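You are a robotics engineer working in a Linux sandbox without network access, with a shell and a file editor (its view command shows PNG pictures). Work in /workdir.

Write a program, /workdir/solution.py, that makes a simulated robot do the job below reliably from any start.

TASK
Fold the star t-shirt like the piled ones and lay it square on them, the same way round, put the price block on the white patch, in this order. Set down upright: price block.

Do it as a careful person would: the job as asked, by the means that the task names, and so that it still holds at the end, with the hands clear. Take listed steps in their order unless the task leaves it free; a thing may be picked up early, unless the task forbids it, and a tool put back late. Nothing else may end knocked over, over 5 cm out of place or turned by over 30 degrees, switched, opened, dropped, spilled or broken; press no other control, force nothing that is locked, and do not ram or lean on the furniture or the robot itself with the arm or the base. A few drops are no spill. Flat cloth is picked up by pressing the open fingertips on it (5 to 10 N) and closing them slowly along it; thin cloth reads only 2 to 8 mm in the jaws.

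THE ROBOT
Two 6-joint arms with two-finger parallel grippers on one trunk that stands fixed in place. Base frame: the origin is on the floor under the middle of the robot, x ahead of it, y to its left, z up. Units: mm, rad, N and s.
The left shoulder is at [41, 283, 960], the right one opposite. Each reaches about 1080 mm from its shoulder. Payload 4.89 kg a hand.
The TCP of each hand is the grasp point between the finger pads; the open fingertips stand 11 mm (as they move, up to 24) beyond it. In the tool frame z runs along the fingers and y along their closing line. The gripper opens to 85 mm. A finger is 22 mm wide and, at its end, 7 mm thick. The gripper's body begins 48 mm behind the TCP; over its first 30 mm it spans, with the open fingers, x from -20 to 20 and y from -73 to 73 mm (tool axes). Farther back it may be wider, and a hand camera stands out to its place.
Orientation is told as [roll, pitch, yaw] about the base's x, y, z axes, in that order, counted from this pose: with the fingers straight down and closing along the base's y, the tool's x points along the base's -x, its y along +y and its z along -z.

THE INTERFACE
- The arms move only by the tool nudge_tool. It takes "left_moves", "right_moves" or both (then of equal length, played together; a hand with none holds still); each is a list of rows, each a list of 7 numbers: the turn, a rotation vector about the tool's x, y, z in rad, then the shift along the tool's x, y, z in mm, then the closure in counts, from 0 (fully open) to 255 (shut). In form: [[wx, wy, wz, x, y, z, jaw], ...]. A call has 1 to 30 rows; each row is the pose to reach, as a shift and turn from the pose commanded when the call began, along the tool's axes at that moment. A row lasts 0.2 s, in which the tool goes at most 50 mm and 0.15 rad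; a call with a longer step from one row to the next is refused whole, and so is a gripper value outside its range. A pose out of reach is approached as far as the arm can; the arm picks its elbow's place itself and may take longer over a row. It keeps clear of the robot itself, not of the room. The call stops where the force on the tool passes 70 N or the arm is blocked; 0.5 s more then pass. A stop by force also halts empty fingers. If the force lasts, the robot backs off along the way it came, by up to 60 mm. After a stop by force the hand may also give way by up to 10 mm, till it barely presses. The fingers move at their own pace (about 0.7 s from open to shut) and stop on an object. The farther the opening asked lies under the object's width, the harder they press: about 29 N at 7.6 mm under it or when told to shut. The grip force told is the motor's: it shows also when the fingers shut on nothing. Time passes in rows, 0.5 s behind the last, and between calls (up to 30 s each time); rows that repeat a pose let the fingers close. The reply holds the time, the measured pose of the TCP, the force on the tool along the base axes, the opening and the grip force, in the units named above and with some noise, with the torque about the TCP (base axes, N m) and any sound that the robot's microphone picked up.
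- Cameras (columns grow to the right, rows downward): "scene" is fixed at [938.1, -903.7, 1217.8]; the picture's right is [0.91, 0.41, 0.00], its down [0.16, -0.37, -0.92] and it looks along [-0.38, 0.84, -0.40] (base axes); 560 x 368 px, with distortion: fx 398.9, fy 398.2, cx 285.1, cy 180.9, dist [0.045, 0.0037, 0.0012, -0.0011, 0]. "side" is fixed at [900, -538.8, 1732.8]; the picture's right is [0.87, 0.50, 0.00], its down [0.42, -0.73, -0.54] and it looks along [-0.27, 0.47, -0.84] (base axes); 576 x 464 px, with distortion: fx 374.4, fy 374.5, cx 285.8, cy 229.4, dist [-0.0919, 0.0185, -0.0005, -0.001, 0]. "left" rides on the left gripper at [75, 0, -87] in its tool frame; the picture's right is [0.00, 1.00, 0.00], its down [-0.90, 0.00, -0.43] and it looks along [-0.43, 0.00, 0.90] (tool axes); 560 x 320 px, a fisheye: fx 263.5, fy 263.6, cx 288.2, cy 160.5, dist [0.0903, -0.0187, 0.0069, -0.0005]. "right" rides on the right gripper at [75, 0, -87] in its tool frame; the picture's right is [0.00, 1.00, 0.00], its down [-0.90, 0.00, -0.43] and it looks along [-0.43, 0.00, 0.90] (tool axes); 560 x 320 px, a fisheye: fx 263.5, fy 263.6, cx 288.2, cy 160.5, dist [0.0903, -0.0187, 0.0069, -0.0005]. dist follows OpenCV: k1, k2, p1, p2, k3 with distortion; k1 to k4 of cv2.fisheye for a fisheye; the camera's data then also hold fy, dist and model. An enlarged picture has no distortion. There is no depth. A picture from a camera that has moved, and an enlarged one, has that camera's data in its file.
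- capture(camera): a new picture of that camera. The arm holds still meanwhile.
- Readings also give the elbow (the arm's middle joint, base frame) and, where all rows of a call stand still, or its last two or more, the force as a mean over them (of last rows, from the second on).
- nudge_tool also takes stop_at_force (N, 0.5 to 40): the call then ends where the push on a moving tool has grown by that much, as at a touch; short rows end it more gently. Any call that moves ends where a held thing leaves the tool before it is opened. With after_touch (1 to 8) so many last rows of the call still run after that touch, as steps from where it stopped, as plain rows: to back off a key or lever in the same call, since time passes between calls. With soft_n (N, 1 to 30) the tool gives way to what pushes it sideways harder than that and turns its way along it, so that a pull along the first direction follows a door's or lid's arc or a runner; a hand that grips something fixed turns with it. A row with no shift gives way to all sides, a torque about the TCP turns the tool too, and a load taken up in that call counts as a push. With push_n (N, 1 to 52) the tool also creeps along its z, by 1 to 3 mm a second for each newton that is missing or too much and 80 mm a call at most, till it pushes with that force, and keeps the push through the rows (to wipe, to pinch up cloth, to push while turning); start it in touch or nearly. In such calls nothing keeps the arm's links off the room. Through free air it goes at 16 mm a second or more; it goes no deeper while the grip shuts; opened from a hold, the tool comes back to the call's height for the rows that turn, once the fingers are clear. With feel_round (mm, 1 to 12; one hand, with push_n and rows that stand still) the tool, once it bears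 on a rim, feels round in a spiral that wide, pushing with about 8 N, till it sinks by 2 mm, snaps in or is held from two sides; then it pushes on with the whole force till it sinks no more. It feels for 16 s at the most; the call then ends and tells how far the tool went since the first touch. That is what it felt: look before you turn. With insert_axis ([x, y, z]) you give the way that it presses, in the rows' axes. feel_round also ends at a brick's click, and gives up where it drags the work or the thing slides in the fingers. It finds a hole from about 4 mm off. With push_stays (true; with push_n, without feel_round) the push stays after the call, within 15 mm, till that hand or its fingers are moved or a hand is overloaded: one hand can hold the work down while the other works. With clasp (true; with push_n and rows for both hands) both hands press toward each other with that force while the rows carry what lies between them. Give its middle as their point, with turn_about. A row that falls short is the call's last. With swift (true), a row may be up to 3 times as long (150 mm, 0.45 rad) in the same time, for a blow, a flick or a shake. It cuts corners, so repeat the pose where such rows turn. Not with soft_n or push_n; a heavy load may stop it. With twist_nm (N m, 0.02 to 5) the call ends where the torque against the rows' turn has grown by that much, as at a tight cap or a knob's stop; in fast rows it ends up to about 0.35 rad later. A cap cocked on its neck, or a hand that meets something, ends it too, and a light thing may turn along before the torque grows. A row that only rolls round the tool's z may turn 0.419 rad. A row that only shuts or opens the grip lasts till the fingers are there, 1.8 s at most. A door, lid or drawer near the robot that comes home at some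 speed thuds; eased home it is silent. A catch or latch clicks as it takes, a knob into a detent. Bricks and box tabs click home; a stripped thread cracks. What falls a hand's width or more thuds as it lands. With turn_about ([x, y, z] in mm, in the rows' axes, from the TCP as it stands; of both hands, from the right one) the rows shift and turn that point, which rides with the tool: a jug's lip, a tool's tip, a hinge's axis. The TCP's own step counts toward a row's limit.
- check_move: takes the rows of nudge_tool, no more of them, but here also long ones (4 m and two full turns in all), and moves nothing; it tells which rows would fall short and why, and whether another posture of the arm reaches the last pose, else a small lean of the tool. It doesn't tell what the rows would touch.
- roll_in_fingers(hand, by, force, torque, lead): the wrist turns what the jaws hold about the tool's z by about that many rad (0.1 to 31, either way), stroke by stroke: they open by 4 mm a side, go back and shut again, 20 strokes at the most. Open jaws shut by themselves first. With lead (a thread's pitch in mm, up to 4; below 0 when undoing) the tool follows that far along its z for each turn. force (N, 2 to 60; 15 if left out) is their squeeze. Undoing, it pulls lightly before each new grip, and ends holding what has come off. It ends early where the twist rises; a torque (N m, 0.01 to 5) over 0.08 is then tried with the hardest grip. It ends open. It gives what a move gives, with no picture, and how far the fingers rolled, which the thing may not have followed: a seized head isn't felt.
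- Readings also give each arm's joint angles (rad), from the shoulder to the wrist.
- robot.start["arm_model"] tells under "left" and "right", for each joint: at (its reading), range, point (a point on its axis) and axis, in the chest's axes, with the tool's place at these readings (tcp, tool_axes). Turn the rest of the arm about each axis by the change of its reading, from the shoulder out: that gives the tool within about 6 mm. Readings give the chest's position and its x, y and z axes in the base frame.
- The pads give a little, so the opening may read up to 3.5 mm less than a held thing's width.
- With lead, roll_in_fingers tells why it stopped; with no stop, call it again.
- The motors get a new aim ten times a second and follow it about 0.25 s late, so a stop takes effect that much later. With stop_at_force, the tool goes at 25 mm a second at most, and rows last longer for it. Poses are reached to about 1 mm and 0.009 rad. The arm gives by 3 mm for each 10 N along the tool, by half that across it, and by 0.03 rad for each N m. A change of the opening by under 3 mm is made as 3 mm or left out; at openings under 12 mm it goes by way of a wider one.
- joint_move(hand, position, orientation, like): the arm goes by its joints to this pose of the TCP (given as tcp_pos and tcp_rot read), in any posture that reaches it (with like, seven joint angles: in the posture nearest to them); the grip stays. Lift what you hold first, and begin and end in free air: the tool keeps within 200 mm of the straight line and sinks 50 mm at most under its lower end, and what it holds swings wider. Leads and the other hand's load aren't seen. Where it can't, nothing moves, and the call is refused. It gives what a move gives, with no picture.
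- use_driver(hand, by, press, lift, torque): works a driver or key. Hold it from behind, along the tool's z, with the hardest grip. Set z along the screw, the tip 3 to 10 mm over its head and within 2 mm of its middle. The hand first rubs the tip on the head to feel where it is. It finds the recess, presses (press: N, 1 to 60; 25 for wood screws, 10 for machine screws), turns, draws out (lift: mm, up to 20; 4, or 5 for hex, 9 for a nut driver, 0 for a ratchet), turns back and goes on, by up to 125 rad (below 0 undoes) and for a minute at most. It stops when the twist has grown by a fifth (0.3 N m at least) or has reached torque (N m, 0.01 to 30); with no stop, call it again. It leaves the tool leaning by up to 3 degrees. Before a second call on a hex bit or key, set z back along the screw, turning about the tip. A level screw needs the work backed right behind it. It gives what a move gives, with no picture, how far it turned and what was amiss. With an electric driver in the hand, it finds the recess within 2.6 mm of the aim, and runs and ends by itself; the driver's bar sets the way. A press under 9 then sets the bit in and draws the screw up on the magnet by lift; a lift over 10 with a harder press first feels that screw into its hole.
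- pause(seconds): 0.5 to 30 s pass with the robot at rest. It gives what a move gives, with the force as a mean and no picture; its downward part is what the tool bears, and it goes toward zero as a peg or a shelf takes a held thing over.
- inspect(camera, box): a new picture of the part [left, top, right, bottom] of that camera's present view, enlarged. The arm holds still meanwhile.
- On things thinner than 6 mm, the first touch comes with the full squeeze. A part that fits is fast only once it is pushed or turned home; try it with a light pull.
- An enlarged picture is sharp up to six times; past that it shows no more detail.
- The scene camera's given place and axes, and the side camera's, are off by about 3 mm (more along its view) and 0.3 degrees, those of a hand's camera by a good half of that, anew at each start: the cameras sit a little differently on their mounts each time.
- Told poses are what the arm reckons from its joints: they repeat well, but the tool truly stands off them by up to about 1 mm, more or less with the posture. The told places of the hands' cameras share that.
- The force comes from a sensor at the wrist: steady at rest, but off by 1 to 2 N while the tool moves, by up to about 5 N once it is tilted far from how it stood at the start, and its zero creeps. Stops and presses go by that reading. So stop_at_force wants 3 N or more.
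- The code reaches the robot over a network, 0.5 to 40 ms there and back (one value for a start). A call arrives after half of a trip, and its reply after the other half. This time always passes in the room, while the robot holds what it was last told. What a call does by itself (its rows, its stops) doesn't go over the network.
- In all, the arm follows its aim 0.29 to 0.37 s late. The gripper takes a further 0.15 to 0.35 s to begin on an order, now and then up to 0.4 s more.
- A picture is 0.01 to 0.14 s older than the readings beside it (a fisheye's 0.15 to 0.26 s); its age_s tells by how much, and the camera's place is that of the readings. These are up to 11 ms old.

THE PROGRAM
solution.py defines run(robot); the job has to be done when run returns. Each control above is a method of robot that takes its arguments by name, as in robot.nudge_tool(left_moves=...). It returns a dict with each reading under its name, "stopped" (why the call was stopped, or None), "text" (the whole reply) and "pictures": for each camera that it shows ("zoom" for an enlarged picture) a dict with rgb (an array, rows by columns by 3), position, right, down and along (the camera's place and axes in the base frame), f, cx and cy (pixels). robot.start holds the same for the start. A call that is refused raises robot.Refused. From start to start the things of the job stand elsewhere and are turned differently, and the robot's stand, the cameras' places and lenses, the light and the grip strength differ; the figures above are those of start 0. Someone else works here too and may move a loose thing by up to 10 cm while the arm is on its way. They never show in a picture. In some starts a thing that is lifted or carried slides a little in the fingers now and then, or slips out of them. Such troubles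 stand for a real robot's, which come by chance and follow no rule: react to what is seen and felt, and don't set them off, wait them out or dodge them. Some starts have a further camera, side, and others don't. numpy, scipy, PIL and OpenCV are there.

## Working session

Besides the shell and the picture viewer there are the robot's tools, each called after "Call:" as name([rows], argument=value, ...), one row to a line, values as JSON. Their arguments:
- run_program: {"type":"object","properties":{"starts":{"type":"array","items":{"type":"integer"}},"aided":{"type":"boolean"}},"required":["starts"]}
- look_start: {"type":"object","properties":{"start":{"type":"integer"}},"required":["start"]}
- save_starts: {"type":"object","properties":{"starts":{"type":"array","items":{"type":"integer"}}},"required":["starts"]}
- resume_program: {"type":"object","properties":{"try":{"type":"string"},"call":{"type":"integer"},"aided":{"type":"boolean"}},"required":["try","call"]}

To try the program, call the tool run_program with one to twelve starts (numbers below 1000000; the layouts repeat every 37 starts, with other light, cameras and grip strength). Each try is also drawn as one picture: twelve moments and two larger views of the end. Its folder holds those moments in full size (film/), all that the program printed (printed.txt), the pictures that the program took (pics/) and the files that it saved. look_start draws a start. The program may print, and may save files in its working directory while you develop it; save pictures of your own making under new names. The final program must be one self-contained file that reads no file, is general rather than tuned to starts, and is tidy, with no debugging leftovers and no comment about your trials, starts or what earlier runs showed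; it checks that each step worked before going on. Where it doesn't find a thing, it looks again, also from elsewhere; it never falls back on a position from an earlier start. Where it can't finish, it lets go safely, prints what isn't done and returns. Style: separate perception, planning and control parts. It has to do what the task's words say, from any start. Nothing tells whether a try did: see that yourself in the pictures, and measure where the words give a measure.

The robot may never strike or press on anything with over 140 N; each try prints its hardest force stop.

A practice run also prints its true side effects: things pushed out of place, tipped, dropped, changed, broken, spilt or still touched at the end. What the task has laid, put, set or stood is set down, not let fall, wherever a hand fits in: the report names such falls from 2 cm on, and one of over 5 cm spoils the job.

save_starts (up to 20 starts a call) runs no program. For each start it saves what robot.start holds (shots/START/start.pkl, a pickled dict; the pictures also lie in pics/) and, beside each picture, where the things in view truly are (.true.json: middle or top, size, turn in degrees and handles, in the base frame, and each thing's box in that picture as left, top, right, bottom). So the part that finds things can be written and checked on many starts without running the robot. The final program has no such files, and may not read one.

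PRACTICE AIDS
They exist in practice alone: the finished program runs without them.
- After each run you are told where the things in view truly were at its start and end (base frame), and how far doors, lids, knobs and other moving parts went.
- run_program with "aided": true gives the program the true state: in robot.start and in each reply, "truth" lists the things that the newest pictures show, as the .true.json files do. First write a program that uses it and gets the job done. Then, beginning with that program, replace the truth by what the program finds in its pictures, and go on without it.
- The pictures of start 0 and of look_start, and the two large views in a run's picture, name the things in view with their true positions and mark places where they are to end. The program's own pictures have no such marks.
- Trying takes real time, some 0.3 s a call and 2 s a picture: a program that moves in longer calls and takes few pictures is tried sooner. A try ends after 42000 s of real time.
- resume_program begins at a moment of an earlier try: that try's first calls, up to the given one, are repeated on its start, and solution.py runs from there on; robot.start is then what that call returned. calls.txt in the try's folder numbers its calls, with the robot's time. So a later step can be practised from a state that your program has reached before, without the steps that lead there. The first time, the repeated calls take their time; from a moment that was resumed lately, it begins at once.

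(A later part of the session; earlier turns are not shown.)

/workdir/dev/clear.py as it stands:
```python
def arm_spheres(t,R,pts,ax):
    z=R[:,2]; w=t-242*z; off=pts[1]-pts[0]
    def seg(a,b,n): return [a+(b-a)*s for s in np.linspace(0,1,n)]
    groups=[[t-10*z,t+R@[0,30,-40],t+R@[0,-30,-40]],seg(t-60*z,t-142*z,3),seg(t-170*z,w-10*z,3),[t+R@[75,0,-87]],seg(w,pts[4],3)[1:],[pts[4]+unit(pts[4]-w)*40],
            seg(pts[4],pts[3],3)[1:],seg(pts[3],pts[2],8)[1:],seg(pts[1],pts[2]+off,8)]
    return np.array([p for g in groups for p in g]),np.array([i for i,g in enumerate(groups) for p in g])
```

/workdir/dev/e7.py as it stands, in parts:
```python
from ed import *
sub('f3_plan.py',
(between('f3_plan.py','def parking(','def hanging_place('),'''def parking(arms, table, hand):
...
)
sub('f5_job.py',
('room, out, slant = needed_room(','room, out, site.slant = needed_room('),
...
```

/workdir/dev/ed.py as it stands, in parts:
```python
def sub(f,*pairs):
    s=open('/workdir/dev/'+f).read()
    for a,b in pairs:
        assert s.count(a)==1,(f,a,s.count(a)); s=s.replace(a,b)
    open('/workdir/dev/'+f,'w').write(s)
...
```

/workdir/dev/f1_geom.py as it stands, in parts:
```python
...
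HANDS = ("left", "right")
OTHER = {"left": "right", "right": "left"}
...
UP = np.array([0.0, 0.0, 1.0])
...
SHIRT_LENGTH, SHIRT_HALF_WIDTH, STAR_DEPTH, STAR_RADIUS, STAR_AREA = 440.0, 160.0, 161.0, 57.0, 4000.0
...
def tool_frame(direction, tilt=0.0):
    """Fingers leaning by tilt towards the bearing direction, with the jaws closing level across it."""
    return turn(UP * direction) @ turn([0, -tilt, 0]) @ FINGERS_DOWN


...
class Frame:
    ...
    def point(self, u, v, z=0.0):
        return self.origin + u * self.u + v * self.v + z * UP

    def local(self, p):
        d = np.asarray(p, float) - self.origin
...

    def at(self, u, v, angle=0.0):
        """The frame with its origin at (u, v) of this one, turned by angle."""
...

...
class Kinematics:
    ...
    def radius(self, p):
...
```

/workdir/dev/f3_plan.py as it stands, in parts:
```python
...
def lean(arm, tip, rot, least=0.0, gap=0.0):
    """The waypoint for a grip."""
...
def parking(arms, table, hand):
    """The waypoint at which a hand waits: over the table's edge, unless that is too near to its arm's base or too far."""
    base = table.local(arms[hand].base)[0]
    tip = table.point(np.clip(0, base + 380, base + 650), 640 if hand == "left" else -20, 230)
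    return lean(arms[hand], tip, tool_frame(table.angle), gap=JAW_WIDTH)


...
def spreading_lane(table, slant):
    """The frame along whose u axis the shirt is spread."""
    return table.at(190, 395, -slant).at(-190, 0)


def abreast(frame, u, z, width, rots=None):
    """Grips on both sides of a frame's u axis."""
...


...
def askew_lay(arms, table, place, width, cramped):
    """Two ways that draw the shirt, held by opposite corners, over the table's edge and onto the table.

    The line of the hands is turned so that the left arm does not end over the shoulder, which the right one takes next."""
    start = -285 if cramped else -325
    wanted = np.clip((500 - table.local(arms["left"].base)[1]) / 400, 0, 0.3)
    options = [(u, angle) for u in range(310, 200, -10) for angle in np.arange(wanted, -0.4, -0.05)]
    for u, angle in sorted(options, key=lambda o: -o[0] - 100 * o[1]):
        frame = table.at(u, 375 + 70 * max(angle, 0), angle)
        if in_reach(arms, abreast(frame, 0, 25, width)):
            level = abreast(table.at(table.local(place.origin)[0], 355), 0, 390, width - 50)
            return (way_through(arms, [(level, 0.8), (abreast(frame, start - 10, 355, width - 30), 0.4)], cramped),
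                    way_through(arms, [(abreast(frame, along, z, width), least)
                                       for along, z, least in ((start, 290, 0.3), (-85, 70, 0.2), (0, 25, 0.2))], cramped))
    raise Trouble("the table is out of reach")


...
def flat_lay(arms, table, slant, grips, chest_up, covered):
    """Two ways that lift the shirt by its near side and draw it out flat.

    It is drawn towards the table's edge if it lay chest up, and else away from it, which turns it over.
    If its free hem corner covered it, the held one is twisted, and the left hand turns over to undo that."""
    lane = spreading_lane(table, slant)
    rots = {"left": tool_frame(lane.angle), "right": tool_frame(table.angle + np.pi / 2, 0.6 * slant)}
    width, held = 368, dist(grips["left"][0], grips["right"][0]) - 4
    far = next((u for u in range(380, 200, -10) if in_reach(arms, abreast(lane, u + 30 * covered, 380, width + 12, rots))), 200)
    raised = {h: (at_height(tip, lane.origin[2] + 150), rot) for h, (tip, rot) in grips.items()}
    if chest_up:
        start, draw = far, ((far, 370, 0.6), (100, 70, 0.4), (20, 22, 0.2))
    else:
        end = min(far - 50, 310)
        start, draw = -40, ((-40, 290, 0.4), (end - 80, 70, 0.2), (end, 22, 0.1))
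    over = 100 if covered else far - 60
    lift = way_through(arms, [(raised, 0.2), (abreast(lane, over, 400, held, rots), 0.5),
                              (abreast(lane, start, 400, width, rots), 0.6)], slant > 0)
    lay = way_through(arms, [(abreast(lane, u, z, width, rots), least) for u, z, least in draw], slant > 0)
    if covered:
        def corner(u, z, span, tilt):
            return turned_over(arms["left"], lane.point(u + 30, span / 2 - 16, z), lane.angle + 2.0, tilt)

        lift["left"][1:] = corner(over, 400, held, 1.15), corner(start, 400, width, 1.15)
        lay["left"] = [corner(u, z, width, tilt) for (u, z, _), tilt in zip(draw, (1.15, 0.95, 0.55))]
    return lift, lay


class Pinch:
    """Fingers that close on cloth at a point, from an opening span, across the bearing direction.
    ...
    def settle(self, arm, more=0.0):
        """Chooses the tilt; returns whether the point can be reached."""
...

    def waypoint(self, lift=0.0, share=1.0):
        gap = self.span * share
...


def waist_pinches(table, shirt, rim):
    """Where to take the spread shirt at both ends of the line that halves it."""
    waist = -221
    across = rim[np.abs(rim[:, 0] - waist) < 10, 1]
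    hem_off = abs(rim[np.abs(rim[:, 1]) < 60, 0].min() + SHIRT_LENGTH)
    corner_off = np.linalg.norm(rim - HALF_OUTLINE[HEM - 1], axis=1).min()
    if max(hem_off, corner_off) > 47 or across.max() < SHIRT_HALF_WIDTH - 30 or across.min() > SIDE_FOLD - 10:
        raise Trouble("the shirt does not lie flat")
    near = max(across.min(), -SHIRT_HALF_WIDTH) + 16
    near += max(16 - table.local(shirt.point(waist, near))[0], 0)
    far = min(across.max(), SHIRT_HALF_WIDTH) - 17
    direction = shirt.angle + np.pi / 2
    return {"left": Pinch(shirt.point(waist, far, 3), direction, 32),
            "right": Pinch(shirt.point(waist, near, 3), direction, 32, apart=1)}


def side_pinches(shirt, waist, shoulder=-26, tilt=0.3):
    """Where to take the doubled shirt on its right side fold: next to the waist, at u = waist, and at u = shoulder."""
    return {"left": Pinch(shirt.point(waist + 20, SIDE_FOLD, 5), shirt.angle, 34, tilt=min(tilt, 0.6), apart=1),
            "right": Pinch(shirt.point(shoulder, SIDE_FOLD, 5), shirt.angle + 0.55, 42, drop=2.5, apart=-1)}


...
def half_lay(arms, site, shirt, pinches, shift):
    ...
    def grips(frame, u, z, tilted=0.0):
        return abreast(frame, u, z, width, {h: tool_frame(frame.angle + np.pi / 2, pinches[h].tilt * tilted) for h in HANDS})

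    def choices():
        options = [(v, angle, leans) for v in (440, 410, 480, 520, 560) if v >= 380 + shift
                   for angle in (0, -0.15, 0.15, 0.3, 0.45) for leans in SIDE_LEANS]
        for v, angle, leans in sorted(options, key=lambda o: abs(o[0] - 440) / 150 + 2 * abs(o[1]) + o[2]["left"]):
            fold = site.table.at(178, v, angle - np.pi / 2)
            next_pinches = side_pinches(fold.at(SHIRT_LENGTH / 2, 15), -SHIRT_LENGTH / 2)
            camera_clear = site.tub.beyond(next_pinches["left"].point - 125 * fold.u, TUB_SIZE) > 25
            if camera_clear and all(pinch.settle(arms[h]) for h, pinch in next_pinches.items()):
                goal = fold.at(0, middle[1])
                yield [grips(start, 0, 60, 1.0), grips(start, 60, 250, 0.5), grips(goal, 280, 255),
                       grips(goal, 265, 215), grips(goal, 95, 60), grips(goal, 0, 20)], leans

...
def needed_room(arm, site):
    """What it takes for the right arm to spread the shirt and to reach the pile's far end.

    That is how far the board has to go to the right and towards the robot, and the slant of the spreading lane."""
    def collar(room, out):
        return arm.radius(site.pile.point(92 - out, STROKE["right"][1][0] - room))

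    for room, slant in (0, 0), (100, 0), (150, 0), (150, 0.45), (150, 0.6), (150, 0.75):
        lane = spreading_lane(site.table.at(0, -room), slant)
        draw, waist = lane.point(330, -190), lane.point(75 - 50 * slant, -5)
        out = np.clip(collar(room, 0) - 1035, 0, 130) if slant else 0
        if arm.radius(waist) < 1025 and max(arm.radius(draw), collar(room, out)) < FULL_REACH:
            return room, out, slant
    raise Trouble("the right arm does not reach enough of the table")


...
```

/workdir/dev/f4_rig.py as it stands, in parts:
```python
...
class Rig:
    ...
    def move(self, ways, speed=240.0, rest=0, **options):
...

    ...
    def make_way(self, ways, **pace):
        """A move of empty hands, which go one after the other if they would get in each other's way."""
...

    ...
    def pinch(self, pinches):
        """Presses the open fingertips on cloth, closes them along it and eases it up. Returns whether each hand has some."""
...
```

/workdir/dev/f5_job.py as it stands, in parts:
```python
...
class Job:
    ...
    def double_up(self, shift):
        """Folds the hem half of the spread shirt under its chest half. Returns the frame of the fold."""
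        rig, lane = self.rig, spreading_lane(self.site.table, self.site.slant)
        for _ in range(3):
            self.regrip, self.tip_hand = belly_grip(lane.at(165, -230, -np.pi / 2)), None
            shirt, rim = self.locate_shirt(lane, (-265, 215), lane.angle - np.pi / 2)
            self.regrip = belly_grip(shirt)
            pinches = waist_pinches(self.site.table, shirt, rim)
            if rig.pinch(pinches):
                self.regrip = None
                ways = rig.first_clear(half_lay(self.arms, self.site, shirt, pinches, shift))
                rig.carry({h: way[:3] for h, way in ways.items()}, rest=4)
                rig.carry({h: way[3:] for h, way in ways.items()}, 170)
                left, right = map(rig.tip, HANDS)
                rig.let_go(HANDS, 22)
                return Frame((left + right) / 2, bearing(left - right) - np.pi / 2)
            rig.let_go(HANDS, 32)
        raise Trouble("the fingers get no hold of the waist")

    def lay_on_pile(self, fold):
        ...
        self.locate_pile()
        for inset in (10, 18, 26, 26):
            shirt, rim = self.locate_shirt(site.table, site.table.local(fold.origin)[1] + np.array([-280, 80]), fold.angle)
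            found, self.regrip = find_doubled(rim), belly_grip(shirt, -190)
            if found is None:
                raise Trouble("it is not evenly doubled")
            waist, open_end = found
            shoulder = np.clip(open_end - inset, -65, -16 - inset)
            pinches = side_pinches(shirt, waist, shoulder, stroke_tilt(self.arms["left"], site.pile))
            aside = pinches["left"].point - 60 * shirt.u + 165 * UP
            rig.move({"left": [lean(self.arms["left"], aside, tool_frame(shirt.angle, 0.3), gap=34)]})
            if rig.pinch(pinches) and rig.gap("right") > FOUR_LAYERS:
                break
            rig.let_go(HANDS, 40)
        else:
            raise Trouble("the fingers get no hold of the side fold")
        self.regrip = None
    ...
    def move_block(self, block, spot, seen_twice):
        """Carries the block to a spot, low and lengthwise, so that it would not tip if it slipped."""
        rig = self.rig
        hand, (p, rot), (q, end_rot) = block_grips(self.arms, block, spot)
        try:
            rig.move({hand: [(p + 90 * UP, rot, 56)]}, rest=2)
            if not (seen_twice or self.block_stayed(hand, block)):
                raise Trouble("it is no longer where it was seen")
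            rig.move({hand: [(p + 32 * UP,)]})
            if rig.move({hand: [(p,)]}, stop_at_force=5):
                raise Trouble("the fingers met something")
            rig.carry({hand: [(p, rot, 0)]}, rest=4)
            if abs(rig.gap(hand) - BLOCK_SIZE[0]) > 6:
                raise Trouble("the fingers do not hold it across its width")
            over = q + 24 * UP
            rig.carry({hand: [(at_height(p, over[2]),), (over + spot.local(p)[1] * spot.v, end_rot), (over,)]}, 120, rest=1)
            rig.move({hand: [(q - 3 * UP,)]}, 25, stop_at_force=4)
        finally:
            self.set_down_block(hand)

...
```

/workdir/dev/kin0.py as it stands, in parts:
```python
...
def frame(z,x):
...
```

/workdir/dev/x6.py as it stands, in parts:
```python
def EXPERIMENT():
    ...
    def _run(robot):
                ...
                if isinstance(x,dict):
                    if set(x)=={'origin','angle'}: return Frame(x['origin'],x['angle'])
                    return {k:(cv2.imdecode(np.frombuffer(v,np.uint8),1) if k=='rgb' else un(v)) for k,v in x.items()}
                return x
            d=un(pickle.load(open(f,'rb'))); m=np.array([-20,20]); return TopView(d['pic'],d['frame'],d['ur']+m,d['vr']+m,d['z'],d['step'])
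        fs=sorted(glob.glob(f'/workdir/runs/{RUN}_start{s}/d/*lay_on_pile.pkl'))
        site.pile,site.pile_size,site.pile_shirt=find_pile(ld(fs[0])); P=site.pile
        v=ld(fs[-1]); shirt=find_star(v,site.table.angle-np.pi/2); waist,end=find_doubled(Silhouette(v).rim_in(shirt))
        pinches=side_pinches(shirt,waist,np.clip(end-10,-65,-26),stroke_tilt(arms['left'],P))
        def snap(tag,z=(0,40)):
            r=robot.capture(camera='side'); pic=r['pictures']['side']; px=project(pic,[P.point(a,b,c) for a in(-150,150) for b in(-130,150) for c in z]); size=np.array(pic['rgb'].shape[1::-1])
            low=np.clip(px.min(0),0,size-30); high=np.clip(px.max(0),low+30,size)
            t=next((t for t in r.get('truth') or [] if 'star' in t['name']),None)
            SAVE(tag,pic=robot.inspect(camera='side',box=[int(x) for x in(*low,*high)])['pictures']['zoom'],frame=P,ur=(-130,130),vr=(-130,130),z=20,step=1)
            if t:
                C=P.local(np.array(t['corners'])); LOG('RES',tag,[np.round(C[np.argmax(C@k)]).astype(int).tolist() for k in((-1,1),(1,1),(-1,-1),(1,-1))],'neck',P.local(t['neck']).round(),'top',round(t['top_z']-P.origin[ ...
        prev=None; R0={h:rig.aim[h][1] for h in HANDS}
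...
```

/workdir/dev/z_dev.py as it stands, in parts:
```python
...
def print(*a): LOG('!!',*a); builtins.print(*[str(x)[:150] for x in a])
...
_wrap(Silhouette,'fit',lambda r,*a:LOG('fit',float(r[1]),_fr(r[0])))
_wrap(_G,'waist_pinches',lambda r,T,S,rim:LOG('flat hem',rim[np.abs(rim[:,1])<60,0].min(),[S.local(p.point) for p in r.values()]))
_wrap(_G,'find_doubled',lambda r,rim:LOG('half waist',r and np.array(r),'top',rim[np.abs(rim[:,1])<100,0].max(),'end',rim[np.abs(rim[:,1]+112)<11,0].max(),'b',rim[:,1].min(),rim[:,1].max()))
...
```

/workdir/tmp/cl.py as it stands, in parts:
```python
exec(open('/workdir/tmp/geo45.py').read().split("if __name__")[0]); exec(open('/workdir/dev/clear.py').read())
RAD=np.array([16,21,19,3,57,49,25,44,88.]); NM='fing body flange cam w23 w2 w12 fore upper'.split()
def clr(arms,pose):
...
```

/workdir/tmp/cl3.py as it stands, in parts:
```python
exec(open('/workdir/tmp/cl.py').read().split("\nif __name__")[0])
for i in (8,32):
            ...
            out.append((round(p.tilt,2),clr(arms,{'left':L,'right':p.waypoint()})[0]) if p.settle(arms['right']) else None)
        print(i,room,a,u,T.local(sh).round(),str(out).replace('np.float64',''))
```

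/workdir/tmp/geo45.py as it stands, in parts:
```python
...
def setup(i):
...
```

```bash
cd /workdir; cat > tmp/cl4.py <<'E'
exec(open('/workdir/tmp/cl.py').read().split("\nif __name__")[0])
for i,sl in ((8,0.6),(8,0.5),(32,0.5),(32,0.35)):
  for shift in (80,120,160):
    s,arms,th,B,T=setup(i); T2=T.at(0,-150-shift); lane=spreading_lane(T2,sl)
    sh=lane.at(160,-250,-np.pi/2)
    far=max(u for u in range(200,390,10) if arms['right'].radius(lane.point(u,-190))<1065)
    L,R=sh.point(-221,143,3),sh.point(-221,-130,3); print(i,sl,shift,'far',far,T.local(L).round(),T.local(R).round(),'star',T.local(sh.point(-161,0)).round())
    for d in (0,0.5,0.9):
      out=[]
      for rt in (0,0.3,0.6,0.9):
        a,b=Pinch(L,lane.angle,32),Pinch(R,lane.angle+d,32,tilt=rt)
        out.append((round(b.tilt,2),*clr(arms,{'left':a.waypoint(),'right':b.waypoint()})) if a.settle(arms['left']) and b.settle(arms['right']) else None)
      print('   d',d,str(out).replace('np.float64','').replace("'",''))
E
python3 tmp/cl4.py
```

```text
8 0.6 80 far 360 [267.  77.] [ 42. 231.] star [115. 108.]
   d 0 [((0.4), -7, upper, w2), ((0.4), -7, upper, w2), ((0.6), -15, upper, w2), ((0.9), -5, upper, w23)]
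   d 0.5 [((0.25), 16, upper, w2), ((0.3), 16, upper, w2), ((0.6), 10, upper, w23), ((0.9), 15, upper, w23)]
   d 0.9 [((0.2), 31, upper, w2), ((0.3), 34, upper, w23), ((0.6), 47, upper, w23), ((0.9), 71, upper, w23)]
8 0.6 120 far 360 [267.  37.] [ 42. 191.] star [115.  68.]
   d 0 [((0.25), 21, upper, w2), ((0.3), 16, upper, w2), ((0.6), 3, upper, w23), ((0.9), 11, upper, w23)]
   d 0.5 [((0.15), 39, upper, w2), ((0.3), 36, upper, w23), ((0.6), 32, upper, w23), ((0.9), 43, upper, w23)]
   d 0.9 [((0.15), 48, upper, w2), ((0.3), 54, upper, w23), ((0.6), 71, upper, w23), ((0.9), 100, upper, w23)]
8 0.6 160 far 360 [267.  -3.] [ 42. 151.] star [115.  28.]
   d 0 [((0.15), 45, upper, w2), ((0.3), 33, upper, w23), ((0.6), 22, upper, w23), ((0.9), 31, upper, w23)]
   d 0.5 [((0.1), 58, upper, w2), ((0.3), 52, upper, w23), ((0.6), 55, upper, w23), ((0.9), 69, upper, w23)]
   d 0.9 [((0.1), 65, upper, w23), ((0.3), 73, upper, w23), ((0.6), 95, upper, w23), ((0.9), 130, upper, w23)]
8 0.5 80 far 330 [275.  85.] [ 36. 216.] star [121. 101.]
   d 0 [((0.25), 5, upper, w2), ((0.3), 2, upper, w2), ((0.6), -13, upper, w23), ((0.9), -4, upper, w23)]
   d 0.5 [((0.2), 25, upper, w2), ((0.3), 22, upper, w23), ((0.6), 23, upper, w23), ((0.9), 31, upper, w23)]
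   d 0.9 [((0.15), 38, upper, w2), ((0.3), 43, upper, w23), ((0.6), 63, upper, w23), ((0.9), 93, upper, w23)]
8 0.5 120 far 330 [275.  45.] [ 36. 176.] star [121.  61.]
   d 0 [((0.15), 34, upper, w2), ((0.3), 24, upper, w2), ((0.6), 9, upper, w23), ((0.9), 17, upper, w23)]
   d 0.5 [((0.1), 46, upper, w2), ((0.3), 45, upper, w23), ((0.6), 45, upper, w23), ((0.9), 61, upper, w23)]
   d 0.9 [((0.1), 53, upper, w2), ((0.3), 64, upper, w23), ((0.6), 90, upper, w23), ((0.9), 125, upper, w23)]
8 0.5 160 far 330 [275.   5.] [ 36. 136.] star [121.  21.]
   d 0 [((0.1), 57, upper, w2), ((0.3), 40, upper, w23), ((0.6), 32, upper, w23), ((0.9), 35, upper, w23)]
   d 0.5 [((0.05), 65, upper, w2), ((0.3), 63, upper, w23), ((0.6), 71, upper, w23), ((0.9), 91, upper, w23)]
   d 0.9 [((0.05), 68, upper, w2), ((0.3), 85, upper, w23), ((0.6), 114, upper, w23), ((0.9), 155, upper, w23)]
32 0.5 80 far 380 [275.  85.] [ 36. 216.] star [121. 101.]
   d 0 [((0.0), 41, upper, w2), ((0.3), 10, upper, w23), ((0.6), -7, upper, w23), ((0.9), -11, upper, w23)]
   d 0.5 [((0.0), 41, upper, w2), ((0.3), 34, upper, w23), ((0.6), 37, upper, w23), ((0.9), 49, upper, w23)]
   d 0.9 [((0.0), 41, upper, w2), ((0.3), 58, upper, w23), ((0.6), 82, upper, w23), ((0.9), 118, upper, w23)]
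32 0.5 120 far 380 [275.  45.] [ 36. 176.] star [121.  61.]
   d 0 [((0.0), 62, upper, w2), ((0.3), 36, upper, w23), ((0.6), 18, upper, w23), ((0.9), 19, upper, w23)]
   d 0.5 [((0.0), 62, upper, w2), ((0.3), 61, upper, w23), ((0.6), 64, upper, w23), ((0.9), 85, upper, w23)]
   d 0.9 [((0.0), 62, upper, w2), ((0.3), 83, upper, w23), ((0.6), 111, upper, w23), ((0.9), 152, upper, w23)]
32 0.5 160 far 380 [275.   5.] [ 36. 136.] star [121.  21.]
   d 0 [((0.0), 67, w2, flange), ((0.3), 55, upper, w23), ((0.6), 42, upper, w23), ((0.9), 46, upper, w23)]
   d 0.5 [((0.0), 67, w2, flange), ((0.3), 83, upper, w23), ((0.6), 92, upper, w23), ((0.9), 117, upper, w23)]
   d 0.9 [((0.0), 67, w2, flange), ((0.3), 104, upper, w23), ((0.6), 137, upper, w23), ((0.9), 182, upper, w23)]
32 0.35 80 far 340 [286.  99.] [ 30. 193.] star [131.  92.]
   d 0 [((0.0), 53, upper, w2), ((0.3), 28, upper, w23), ((0.6), 14, upper, w23), ((0.9), 11, upper, w23)]
   d 0.5 [((0.0), 53, upper, w2), ((0.3), 57, upper, w23), ((0.6), 69, upper, w23), ((0.9), 91, upper, w23)]
   d 0.9 [((0.0), 53, upper, w2), ((0.3), 81, upper, w23), ((0.6), 116, upper, w23), ((0.9), 159, upper, w23)]
32 0.35 120 far 340 [286.  59.] [ 30. 153.] star [131.  52.]
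   d 0 [((0.0), 69, w2, flange), ((0.3), 56, upper, w23), ((0.6), 42, upper, w23), ((0.9), 47, upper, w23)]
   d 0.5 [((0.0), 69, w2, flange), ((0.3), 83, upper, w23), ((0.6), 98, upper, w23), ((0.9), 126, upper, w23)]
   d 0.9 [((0.0), 69, w2, flange), ((0.3), 106, upper, w23), ((0.6), 146, upper, w23), ((0.9), 194, upper, w23)]
32 0.35 160 far 340 [286.  19.] [ 30. 113.] star [131.  12.]
   d 0 [((0.0), 73, w2, flange), ((0.3), 79, upper, w23), ((0.6), 69, upper, w23), ((0.9), 78, upper, w23)]
   d 0.5 [((0.0), 73, w2, flange), ((0.3), 106, upper, w23), ((0.6), 128, upper, w23), ((0.9), 160, upper, w23)]
   d 0.9 [((0.0), 72, w2, flange), ((0.3), 128, upper, w23), ((0.6), 171, upper, w23), ((0.9), 203, cam, fing)]
```

```bash
cd /workdir/dev; cat > e8.py <<'E'
from ed import *
sub('f3_plan.py',
('''    tip = table.point(np.clip(0, base + 380, base + 650), 640 if hand == "left" else -20, 230)
''','''    u = np.clip(0, base + 380, base + 650)
    tip = table.point(u, 640 if hand == "left" else u - 20, 230)
'''),
('table.at(190, 395, -slant)','table.at(190, 395 - 180 * slant, -slant)'),
('np.arange(wanted, -0.4, -0.05)','np.arange(wanted, -0.32, -0.05)'),
('def waist_pinches(table, shirt, rim):','def waist_pinches(table, shirt, rim, twist):'),
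('near, 3), direction, 32, apart=1)','near, 3), direction + twist, 32, apart=1)'),
('def side_pinches(shirt, waist, shoulder=-26, tilt=0.3):','def side_pinches(shirt, waist, cramped, shoulder=-26, tilt=0.3):'),
('''    return {"left": Pinch(shirt.point(waist + 20''','''    twist, drop = (-0.55, 0.0) if cramped else (0.55, 2.5)
    return {"left": Pinch(shirt.point(waist + 20'''),
('shirt.angle + 0.55, 42, drop=2.5, apart=-1)','shirt.angle + twist, 42, drop, apart=-1)'),
('''        return abreast(frame, u, z, width, {h: tool_frame(frame.angle + np.pi / 2, pinches[h].tilt * tilted) for h in HANDS})
''','''        rots = {h: tool_frame(pinch.direction + frame.angle - shirt.angle, pinch.tilt * tilted) for h, pinch in pinches.items()}
        return abreast(frame, u, z, width, rots)
'''),
('15), -SHIRT_LENGTH / 2)','15), -SHIRT_LENGTH / 2, site.slant > 0)'),
('''    if covered:
        def corner''','''    if slant and not chest_up:  # the right hand ends over the pile
        lay["right"][1:] = [lean(arms["right"], lane.point(u, -width / 2, max(z, 70)), rots["right"]) for u, z, _ in draw[1:]]
    if covered:
        def corner'''),
('lane.point(75 - 50 * slant, -5)','lane.point(75, -5)'),
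)
sub('f5_job.py',
('waist_pinches(self.site.table, shirt, rim)','waist_pinches(self.site.table, shirt, rim, self.site.slant)'),
('side_pinches(shirt, waist, shoulder,','side_pinches(shirt, waist, site.slant > 0, shoulder,'),
)
sub('x6.py',('side_pinches(shirt,waist,np','side_pinches(shirt,waist,False,np'))
E
python3 e8.py; ./build.sh f1_geom.py f2_see.py f3_plan.py f4_rig.py f5_job.py z_dev.py; cd ..; export NB=14; python3 dev/fake2.py 8 32;  STAR=0 python3 dev/fake2.py 8 32; STAR=0.5 python3 dev/fake2.py 8 32;  python3 tmp/tl.py tmp/fake/x_start8 120 200 | uniq
```

```text
built
8 t 222.2 cpu 20 bad 13 [(36.9, 'near', -21), (41.6, 'near', -15), (42.5, 'near', 4), (43.2, 'near', 4), (44.7, 'near', -60), (48.4, 'near', -23), (50.1, 'near', -31), (51.6, 'near', 5), (155.5, 'near', -10), (158.8, 'near', 4), (162.2, 'near', 9), (163.7, 'near', -14), (165.2, 'near', 8)] ['push -148 0.2 l 76.0', 'draw -70 0.15', 'draw -63 0.15', "{'right': 0.34}", 'draw 70 0.15', 'draw 52 0.15', 'push 148 0.15 l 76.0'] ['The shirt is taken up anew: the arms find no clear way.', 'Not done: folding the shirt, as it did not come out right.']    t=217.4 r=20 n=9 l:[309, 744, 945] F[0.0, 0.0, 0.0] gap 29.999999999999996  
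   t=220.1 r=20 n=11 l:[267, 886, 1301] F[0.0, 0.0, 0.0] gap 85.0 r:[674, -115, 981] F[0, 0, 0] gap 85.0  
seek the tub ([241, 859, 740], 32.0)
== withdraw
   t=222.2 r=20 n=8 l:[302, 716, 981] F[0.0, 0.0, 0.0] gap 85.0 r:[674, -115, 981] F[0, 0, 0] gap 85.0  

32 t 294.0 cpu 10 bad 11 [(36.5, 'near', -41), (41.0, 'near', -51), (41.9, 'near', -2), (42.6, 'near', -2), (44.1, 'near', -37), (47.2, 'near', 1), (48.9, 'near', -6), (126.4, 'near', 14), (157.7, 'near', 13), (160.8, 'near', 11), (162.3, 'near', 14)] ['push -150 0.2 l 76.0', 'draw -70 0.15', "{'right': 0.28}", "{'left': 0.0, 'right': 0.05}", 'fold [186.0, 260.0] 0.0', "{'left': 0.3, 'right': 0.75}", "{'left': 0.55, 'right': 0.83}", 'draw 62 0.15', 'push 150 0.1 l 76.0'] []    t=289.0 r=10 n=9 r:[586, 251, 901] F[0, 0, 0] gap 56.0  
   t=292.1 r=10 n=13 l:[330, 688, 981] F[0.0, 0.0, 0.0] gap 85.0 r:[666, 182, 1060] F[0, 0, 0] gap 85.0  
seek the price block ([586, 251, 748], 45.0)
== withdraw
   t=294.0 r=10 n=7 l:[330, 688, 981] F[0.0, 0.0, 0.0] gap 85.0 r:[670, -111, 981] F[0, 0, 0] gap 85.0  

8 t 223.4 cpu 20 bad 13 [(36.9, 'near', -21), (41.6, 'near', -15), (42.5, 'near', 4), (43.2, 'near', 4), (44.7, 'near', -60), (48.4, 'near', -23), (50.1, 'near', -31), (51.6, 'near', 5), (156.7, 'near', -10), (160.0, 'near', 4), (163.4, 'near', 9), (164.9, 'near', -14), (166.4, 'near', 8)] ['push -148 0.2 l 76.0', 'draw -70 0.15', 'draw -63 0.15', "{'right': 0.34}", 'draw 70 0.15', 'draw 52 0.15', 'push 148 0.15 l 76.0'] ['The shirt is taken up anew: the arms find no clear way.', 'Not done: folding the shirt, as it did not come out right.']    t=218.6 r=20 n=9 l:[309, 744, 945] F[0.0, 0.0, 0.0] gap 29.999999999999996  
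   t=221.3 r=20 n=11 l:[267, 886, 1301] F[0.0, 0.0, 0.0] gap 85.0 r:[674, -115, 981] F[0, 0, 0] gap 85.0  
seek the tub ([241, 859, 740], 32.0)
== withdraw
   t=223.4 r=20 n=8 l:[302, 716, 981] F[0.0, 0.0, 0.0] gap 85.0 r:[674, -115, 981] F[0, 0, 0] gap 85.0  

32 t 295.0 cpu 11 bad 11 [(36.5, 'near', -41), (41.0, 'near', -51), (41.9, 'near', -2), (42.6, 'near', -2), (44.1, 'near', -37), (47.2, 'near', 1), (48.9, 'near', -6), (126.4, 'near', 14), (158.7, 'near', 13), (161.8, 'near', 11), (163.3, 'near', 14)] ['push -150 0.2 l 76.0', 'draw -70 0.15', "{'right': 0.28}", "{'left': 0.0, 'right': 0.05}", 'fold [186.0, 260.0] 0.0', "{'left': 0.3, 'right': 0.75}", "{'left': 0.55, 'right': 0.83}", 'draw 62 0.15', 'push 150 0.1 l 76.0'] []    t=290.0 r=11 n=9 r:[586, 251, 901] F[0, 0, 0] gap 56.0  
   t=293.1 r=11 n=13 l:[330, 688, 981] F[0.0, 0.0, 0.0] gap 85.0 r:[666, 182, 1060] F[0, 0, 0] gap 85.0  
seek the price block ([586, 251, 748], 45.0)
== withdraw
   t=295.0 r=11 n=7 l:[330, 688, 981] F[0.0, 0.0, 0.0] gap 85.0 r:[670, -111, 981] F[0, 0, 0] gap 85.0  

8 t 223.4 cpu 21 bad 13 [(36.9, 'near', -21), (41.6, 'near', -15), (42.5, 'near', 4), (43.2, 'near', 4), (44.7, 'near', -60), (48.4, 'near', -23), (50.1, 'near', -31), (51.6, 'near', 5), (156.7, 'near', -10), (160.0, 'near', 4), (163.4, 'near', 9), (164.9, 'near', -14), (166.4, 'near', 8)] ['push -148 0.2 l 76.0', 'draw -70 0.15', 'draw -63 0.15', "{'right': 0.34}", 'draw 70 0.15', 'draw 52 0.15', 'push 148 0.15 l 76.0'] ['The shirt is taken up anew: the arms find no clear way.', 'Not done: folding the shirt, as it did not come out right.']    t=218.6 r=21 n=9 l:[309, 744, 945] F[0.0, 0.0, 0.0] gap 29.999999999999996  
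   t=221.3 r=21 n=11 l:[267, 886, 1301] F[0.0, 0.0, 0.0] gap 85.0 r:[674, -115, 981] F[0, 0, 0] gap 85.0  
seek the tub ([241, 859, 740], 32.0)
== withdraw
   t=223.4 r=21 n=8 l:[302, 716, 981] F[0.0, 0.0, 0.0] gap 85.0 r:[674, -115, 981] F[0, 0, 0] gap 85.0  

32 t 295.4 cpu 11 bad 11 [(36.5, 'near', -41), (41.0, 'near', -51), (41.9, 'near', -2), (42.6, 'near', -2), (44.1, 'near', -37), (47.2, 'near', 1), (48.9, 'near', -6), (126.4, 'near', 14), (159.1, 'near', 13), (162.2, 'near', 11), (163.7, 'near', 14)] ['push -150 0.2 l 76.0', 'draw -70 0.15', "{'right': 0.28}", "{'left': 0.0, 'right': 0.05}", 'fold [186.0, 260.0] 0.0', "{'left': 0.3, 'right': 0.75}", "{'left': 0.55, 'right': 0.83}", 'draw 62 0.15', 'push 150 0.1 l 76.0'] []    t=290.4 r=11 n=9 r:[586, 251, 901] F[0, 0, 0] gap 56.0  
   t=293.5 r=11 n=13 l:[330, 688, 981] F[0.0, 0.0, 0.0] gap 85.0 r:[666, 182, 1060] F[0, 0, 0] gap 85.0  
seek the price block ([586, 251, 748], 45.0)
== withdraw
   t=295.4 r=11 n=7 l:[330, 688, 981] F[0.0, 0.0, 0.0] gap 85.0 r:[670, -111, 981] F[0, 0, 0] gap 85.0  

  t=121.1 n=6 l:(27,29,210) g85.0 
  t=123.0 n=7 l:(143,-128,194) g54.0 
  t=123.9 n=2 l:(143,-128,194) g2.5 
== lay_askew
  t=128.2 n=19 l:(61,513,379) g4.0 r:(-65,111,379) g4.0 
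  t=131.3 n=13 l:(346,441,49) g4.0 r:(198,8,43) g4.0 
  t=133.6 n=9 r:(177,5,165) g45.0 
== lay_flat
tilts {'right': 0.34}
  t=135.9 n=9 r:(1,210,336) g85.0 
seek the shirt 
  check short -5
  check short 6
  t=138.0 n=8 r:(59,296,92) g29.999999999999996 
  t=139.1 n=3 r:(59,296,22) g29.999999999999996 
  t=141.4 n=9 r:(57,294,24) F[0, 0, 5]g4.0 
  t=142.9 n=5 r:(57,294,48) g4.0 
pinch True {'right': 0.9}
  t=146.8 n=17 l:(378,277,424) g4.0 r:(198,-62,410) g4.0 
  t=150.1 n=14 l:(117,404,46) g4.0 r:(-43,66,45) g4.0 
  t=152.4 n=9 l:(117,404,177) g45.0 r:(-43,58,175) g45.0 
== double_up
  t=155.5 n=13 l:(207,137,591) g85.0 r:(-190,-361,241) g85.0 
seek the star [([610, 295, 740], -70.8), '']
hook waist_pinches Traceback (most recent call last):
 File "solution.py", line 1630, in g
  try: after(r,*a,**k)
     ~~~~~^^^^^^^^^^
TypeError: <lambda>() takes 4 positional arguments but 5 were given

  check short 1
  check short 0
  check short -10
  check short -11
  check short -10
  t=158.8 n=14 l:(277,112,95) g32.0 r:(21,227,93) g32.0 
  t=159.9 n=3 l:(277,112,25) g32.0 r:(21,227,23) g32.0 
  t=162.2 n=9 l:(277,112,27) g4.0 r:(20,227,25) F[0, 0, 5]g4.0 
  t=163.7 n=5 l:(277,112,51) g4.0 r:(20,227,49) g4.0 
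pinch True {'left': 0.0, 'right': 0.9}
  check short -17
  check short -30
  check short 8
  check short -17
  check short 8
  check short -17
  check short -51
  check short 9
  check short 1
  check short -32
  check short -23
  check short 8
  check short 9
  check short 8
  check short -62
  check short 9
  check short -24
  check short -50
  check short 9
  check short -5
  check short 8
  check short 9
  check short 1
  check short 9
  check short -41
  check short -59
  check short 9
  check short -26
  check short 9
  check short -15
  check short 9
  check short -3
  check short -41
  check short 9
  check short -13
  check short 9
The shirt is taken up anew: the arms find no clear way.
Not done: folding the shirt, as it did not come out right.
Not done: placing the price block, which comes after the shirt.
== put_down
  check short -53
  t=165.2 n=5 r:(-8,228,71) g59.99999999999999 
  check short -53
  t=170.1 n=22 l:(118,-112,629) g4.0 r:(-190,-361,241) g85.0 
  t=175.2 n=23 l:(130,240,64) g4.0 
  t=177.5 n=9 l:(130,240,192) g59.99999999999999 
== draw_board
tilts draw 70 0.15
  t=179.6 n=8 l:(134,490,241) g85.0 r:(-130,-151,35) g66.0 
  t=180.3 n=1 r:(-130,-151,20) g66.0 
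  t=181.2 n=2 r:(-44,-149,20) g66.0 
  t=183.5 n=9 r:(-47,-150,146) g66.0 
  t=185.0 n=5 l:(134,490,241) g85.0 r:(-9,-150,208) g85.0 
seek the white patch ([659, 169, 748], 46.0)
tilts draw 52 0.15
  t=186.5 n=5 l:(134,490,241) g85.0 r:(-60,-150,35) g66.0 
  t=187.2 n=1 r:(-60,-150,20) g66.0 
  t=188.1 n=2 r:(8,-148,20) g66.0 
  t=190.4 n=9 r:(4,-149,146) g66.0 
  t=191.7 n=4 l:(134,490,241) g85.0 r:(18,-148,207) g85.0 
seek the white patch ([695, 207, 748], 46.0)
== slide_board
  t=193.2 n=5 l:(134,490,241) g85.0 r:(47,-253,295) g85.0 
seek the price block ([751, 153, 748], 46.0)
tilts push 148 0.15 l 76.0
  t=197.5 n=19 l:(196,-295,55) g76.0 r:(-190,-361,241) g85.0 
  t=198.2 n=1 l:(196,-295,15) g76.0 touch 
  t=199.7 n=5 l:(204,-130,15) g76.0 
```

```bash
cd /workdir/dev; cat > e9.py <<'E'
from ed import *
sub('f3_plan.py',('lane.point(330, -190)','lane.point(360 if slant else 330, -190)'))
sub('f5_job.py',('rig.move({hand: [(p + 90 * UP, rot, 56)]}, rest=2)','rig.make_way({hand: [(p + 90 * UP, rot, 56)], OTHER[hand]: [parking(self.arms, self.site.table, OTHER[hand])]}, rest=2)'))
sub('z_dev.py',('lambda r,T,S,rim:','lambda r,T,S,rim,tw:'))
E
python3 e9.py; ./build.sh f1_geom.py f2_see.py f3_plan.py f4_rig.py f5_job.py z_dev.py; cd ..; export NB=14; python3 dev/fake2.py 8 32;  STAR=0 python3 dev/fake2.py 8 ; python3 tmp/tl.py tmp/fake/x_start8 120 200 | uniq | head -70; ls runs/051_start695608/pics
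```

```text
built
8 t 203.3 cpu 5 bad 1 [(135.6, 'near', 14)] ['push -148 0.2 l 76.0', 'draw -70 0.15', 'draw -63 0.15', "{'right': 0.34}", 'draw 70 0.15', 'draw 52 0.15', 'push 148 0.15 l 76.0'] ['The shirt is taken up anew: a place is out of reach.', 'Not done: folding the shirt, as it did not come out right.'] 
32 t 293.7 cpu 11 bad 4 [(126.1, 'near', 14), (157.4, 'near', 13), (160.5, 'near', 11), (162.0, 'near', 14)] ['push -150 0.2 l 76.0', 'draw -70 0.15', "{'right': 0.28}", "{'left': 0.0, 'right': 0.05}", 'fold [186.0, 260.0] 0.0', "{'left': 0.3, 'right': 0.75}", "{'left': 0.55, 'right': 0.83}", 'draw 62 0.15', 'push 150 0.1 l 76.0'] [] 
8 t 252.2 cpu 8 bad 3 [(135.6, 'near', 14), (156.6, 'near', 4), (172.0, 'near', 14)] ['push -148 0.2 l 76.0', 'draw -70 0.15', 'draw -63 0.15', "{'right': 0.34}", "{'left': 0.3, 'right': 0.38}", 'fold [186.0, 290.0] 0.0', "{'left': 0.3, 'right': 1.07}", 'draw 70 0.15', 'draw 52 0.15', 'push 148 0.15 l 76.0'] ['The shirt is taken up anew: the arms find no clear way.', 'Not done: folding the shirt, as it did not come out right.'] 
  t=120.8 n=6 l:(27,29,210) g85.0 
  t=122.7 n=7 l:(143,-128,194) g54.0 
  t=123.6 n=2 l:(143,-128,194) g2.5 
== lay_askew
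  t=127.9 n=19 l:(61,513,379) g4.0 r:(-65,111,379) g4.0 
  t=131.0 n=13 l:(346,441,49) g4.0 r:(198,8,43) g4.0 
  t=133.3 n=9 r:(177,5,165) g45.0 
== lay_flat
tilts {'right': 0.34}
  t=135.6 n=9 r:(1,210,336) g85.0 
seek the shirt 
  check short 6
  t=137.7 n=8 r:(63,297,94) g29.999999999999996 
  t=138.8 n=3 r:(63,297,24) g29.999999999999996 
  t=141.1 n=9 r:(61,296,26) F[0, 0, 5]g4.0 
  t=142.6 n=5 r:(61,296,50) g4.0 
pinch True {'right': 0.7}
The shirt is taken up anew: a place is out of reach.
Not done: folding the shirt, as it did not come out right.
Not done: placing the price block, which comes after the shirt.
== put_down
  t=144.9 n=9 r:(53,280,171) g59.99999999999999 
  t=151.2 n=29 l:(118,-112,629) g4.0 r:(-190,-361,241) g85.0 
  t=156.3 n=23 l:(130,240,64) g4.0 
  t=158.6 n=9 l:(130,240,192) g59.99999999999999 
== draw_board
tilts draw 70 0.15
  t=160.7 n=8 l:(134,490,241) g85.0 r:(-130,-151,35) g66.0 
  t=161.4 n=1 r:(-130,-151,20) g66.0 
  t=162.3 n=2 r:(-44,-149,20) g66.0 
  t=164.6 n=9 r:(-47,-150,146) g66.0 
  t=166.1 n=5 l:(134,490,241) g85.0 r:(-9,-150,208) g85.0 
seek the white patch ([659, 169, 748], 46.0)
tilts draw 52 0.15
  t=167.6 n=5 l:(134,490,241) g85.0 r:(-60,-150,35) g66.0 
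  t=168.3 n=1 r:(-60,-150,20) g66.0 
  t=169.2 n=2 r:(8,-148,20) g66.0 
  t=171.5 n=9 r:(4,-149,146) g66.0 
  t=172.8 n=4 l:(134,490,241) g85.0 r:(18,-148,207) g85.0 
seek the white patch ([695, 207, 748], 46.0)
== slide_board
  t=174.3 n=5 l:(134,490,241) g85.0 r:(47,-253,295) g85.0 
seek the price block ([751, 153, 748], 46.0)
tilts push 148 0.15 l 76.0
  t=178.6 n=19 l:(196,-295,55) g76.0 r:(-190,-361,241) g85.0 
  t=179.3 n=1 l:(196,-295,15) g76.0 touch 
  t=180.8 n=5 l:(204,-130,15) g76.0 
  t=181.5 n=1 l:(204,-145,18) g76.0 
  t=183.6 n=8 l:(204,-149,142) g76.0 
  t=187.3 n=16 l:(134,490,241) g85.0 r:(19,-3,204) g85.0 
seek the white patch ([589, 309, 748], 46.0)
== return_tub
  t=190.0 n=11 l:(230,635,561) g85.0 r:(-190,-361,241) g85.0 
seek the tub ([129, 971, 740], 45.0)
  t=192.5 n=10 l:(192,660,112) g34.0 
  t=193.2 n=1 l:(192,660,72) g34.0 
  t=194.5 n=4 l:(192,660,71) g4.0 
  t=196.2 n=6 l:(163,504,72) g4.0 
  t=198.5 n=9 l:(159,505,205) g29.999999999999996 
000_left.json
000_left.png
000_right.json
000_right.png
000_scene.json
000_scene.png
000_side.json
000_side.png
002_left.json
002_left.png
003_right.json
003_right.png
011_left.json
011_left.png
012_zoom.json
012_zoom.png
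015_left.json
015_left.png
016_zoom.json
016_zoom.png
020_right.json
020_right.png
021_zoom.json
021_zoom.png
024_right.json
024_right.png
025_zoom.json
025_zoom.png
028_left.json
028_left.png
029_zoom.json
029_zoom.png
033_left.json
033_left.png
034_zoom.json
034_zoom.png
```

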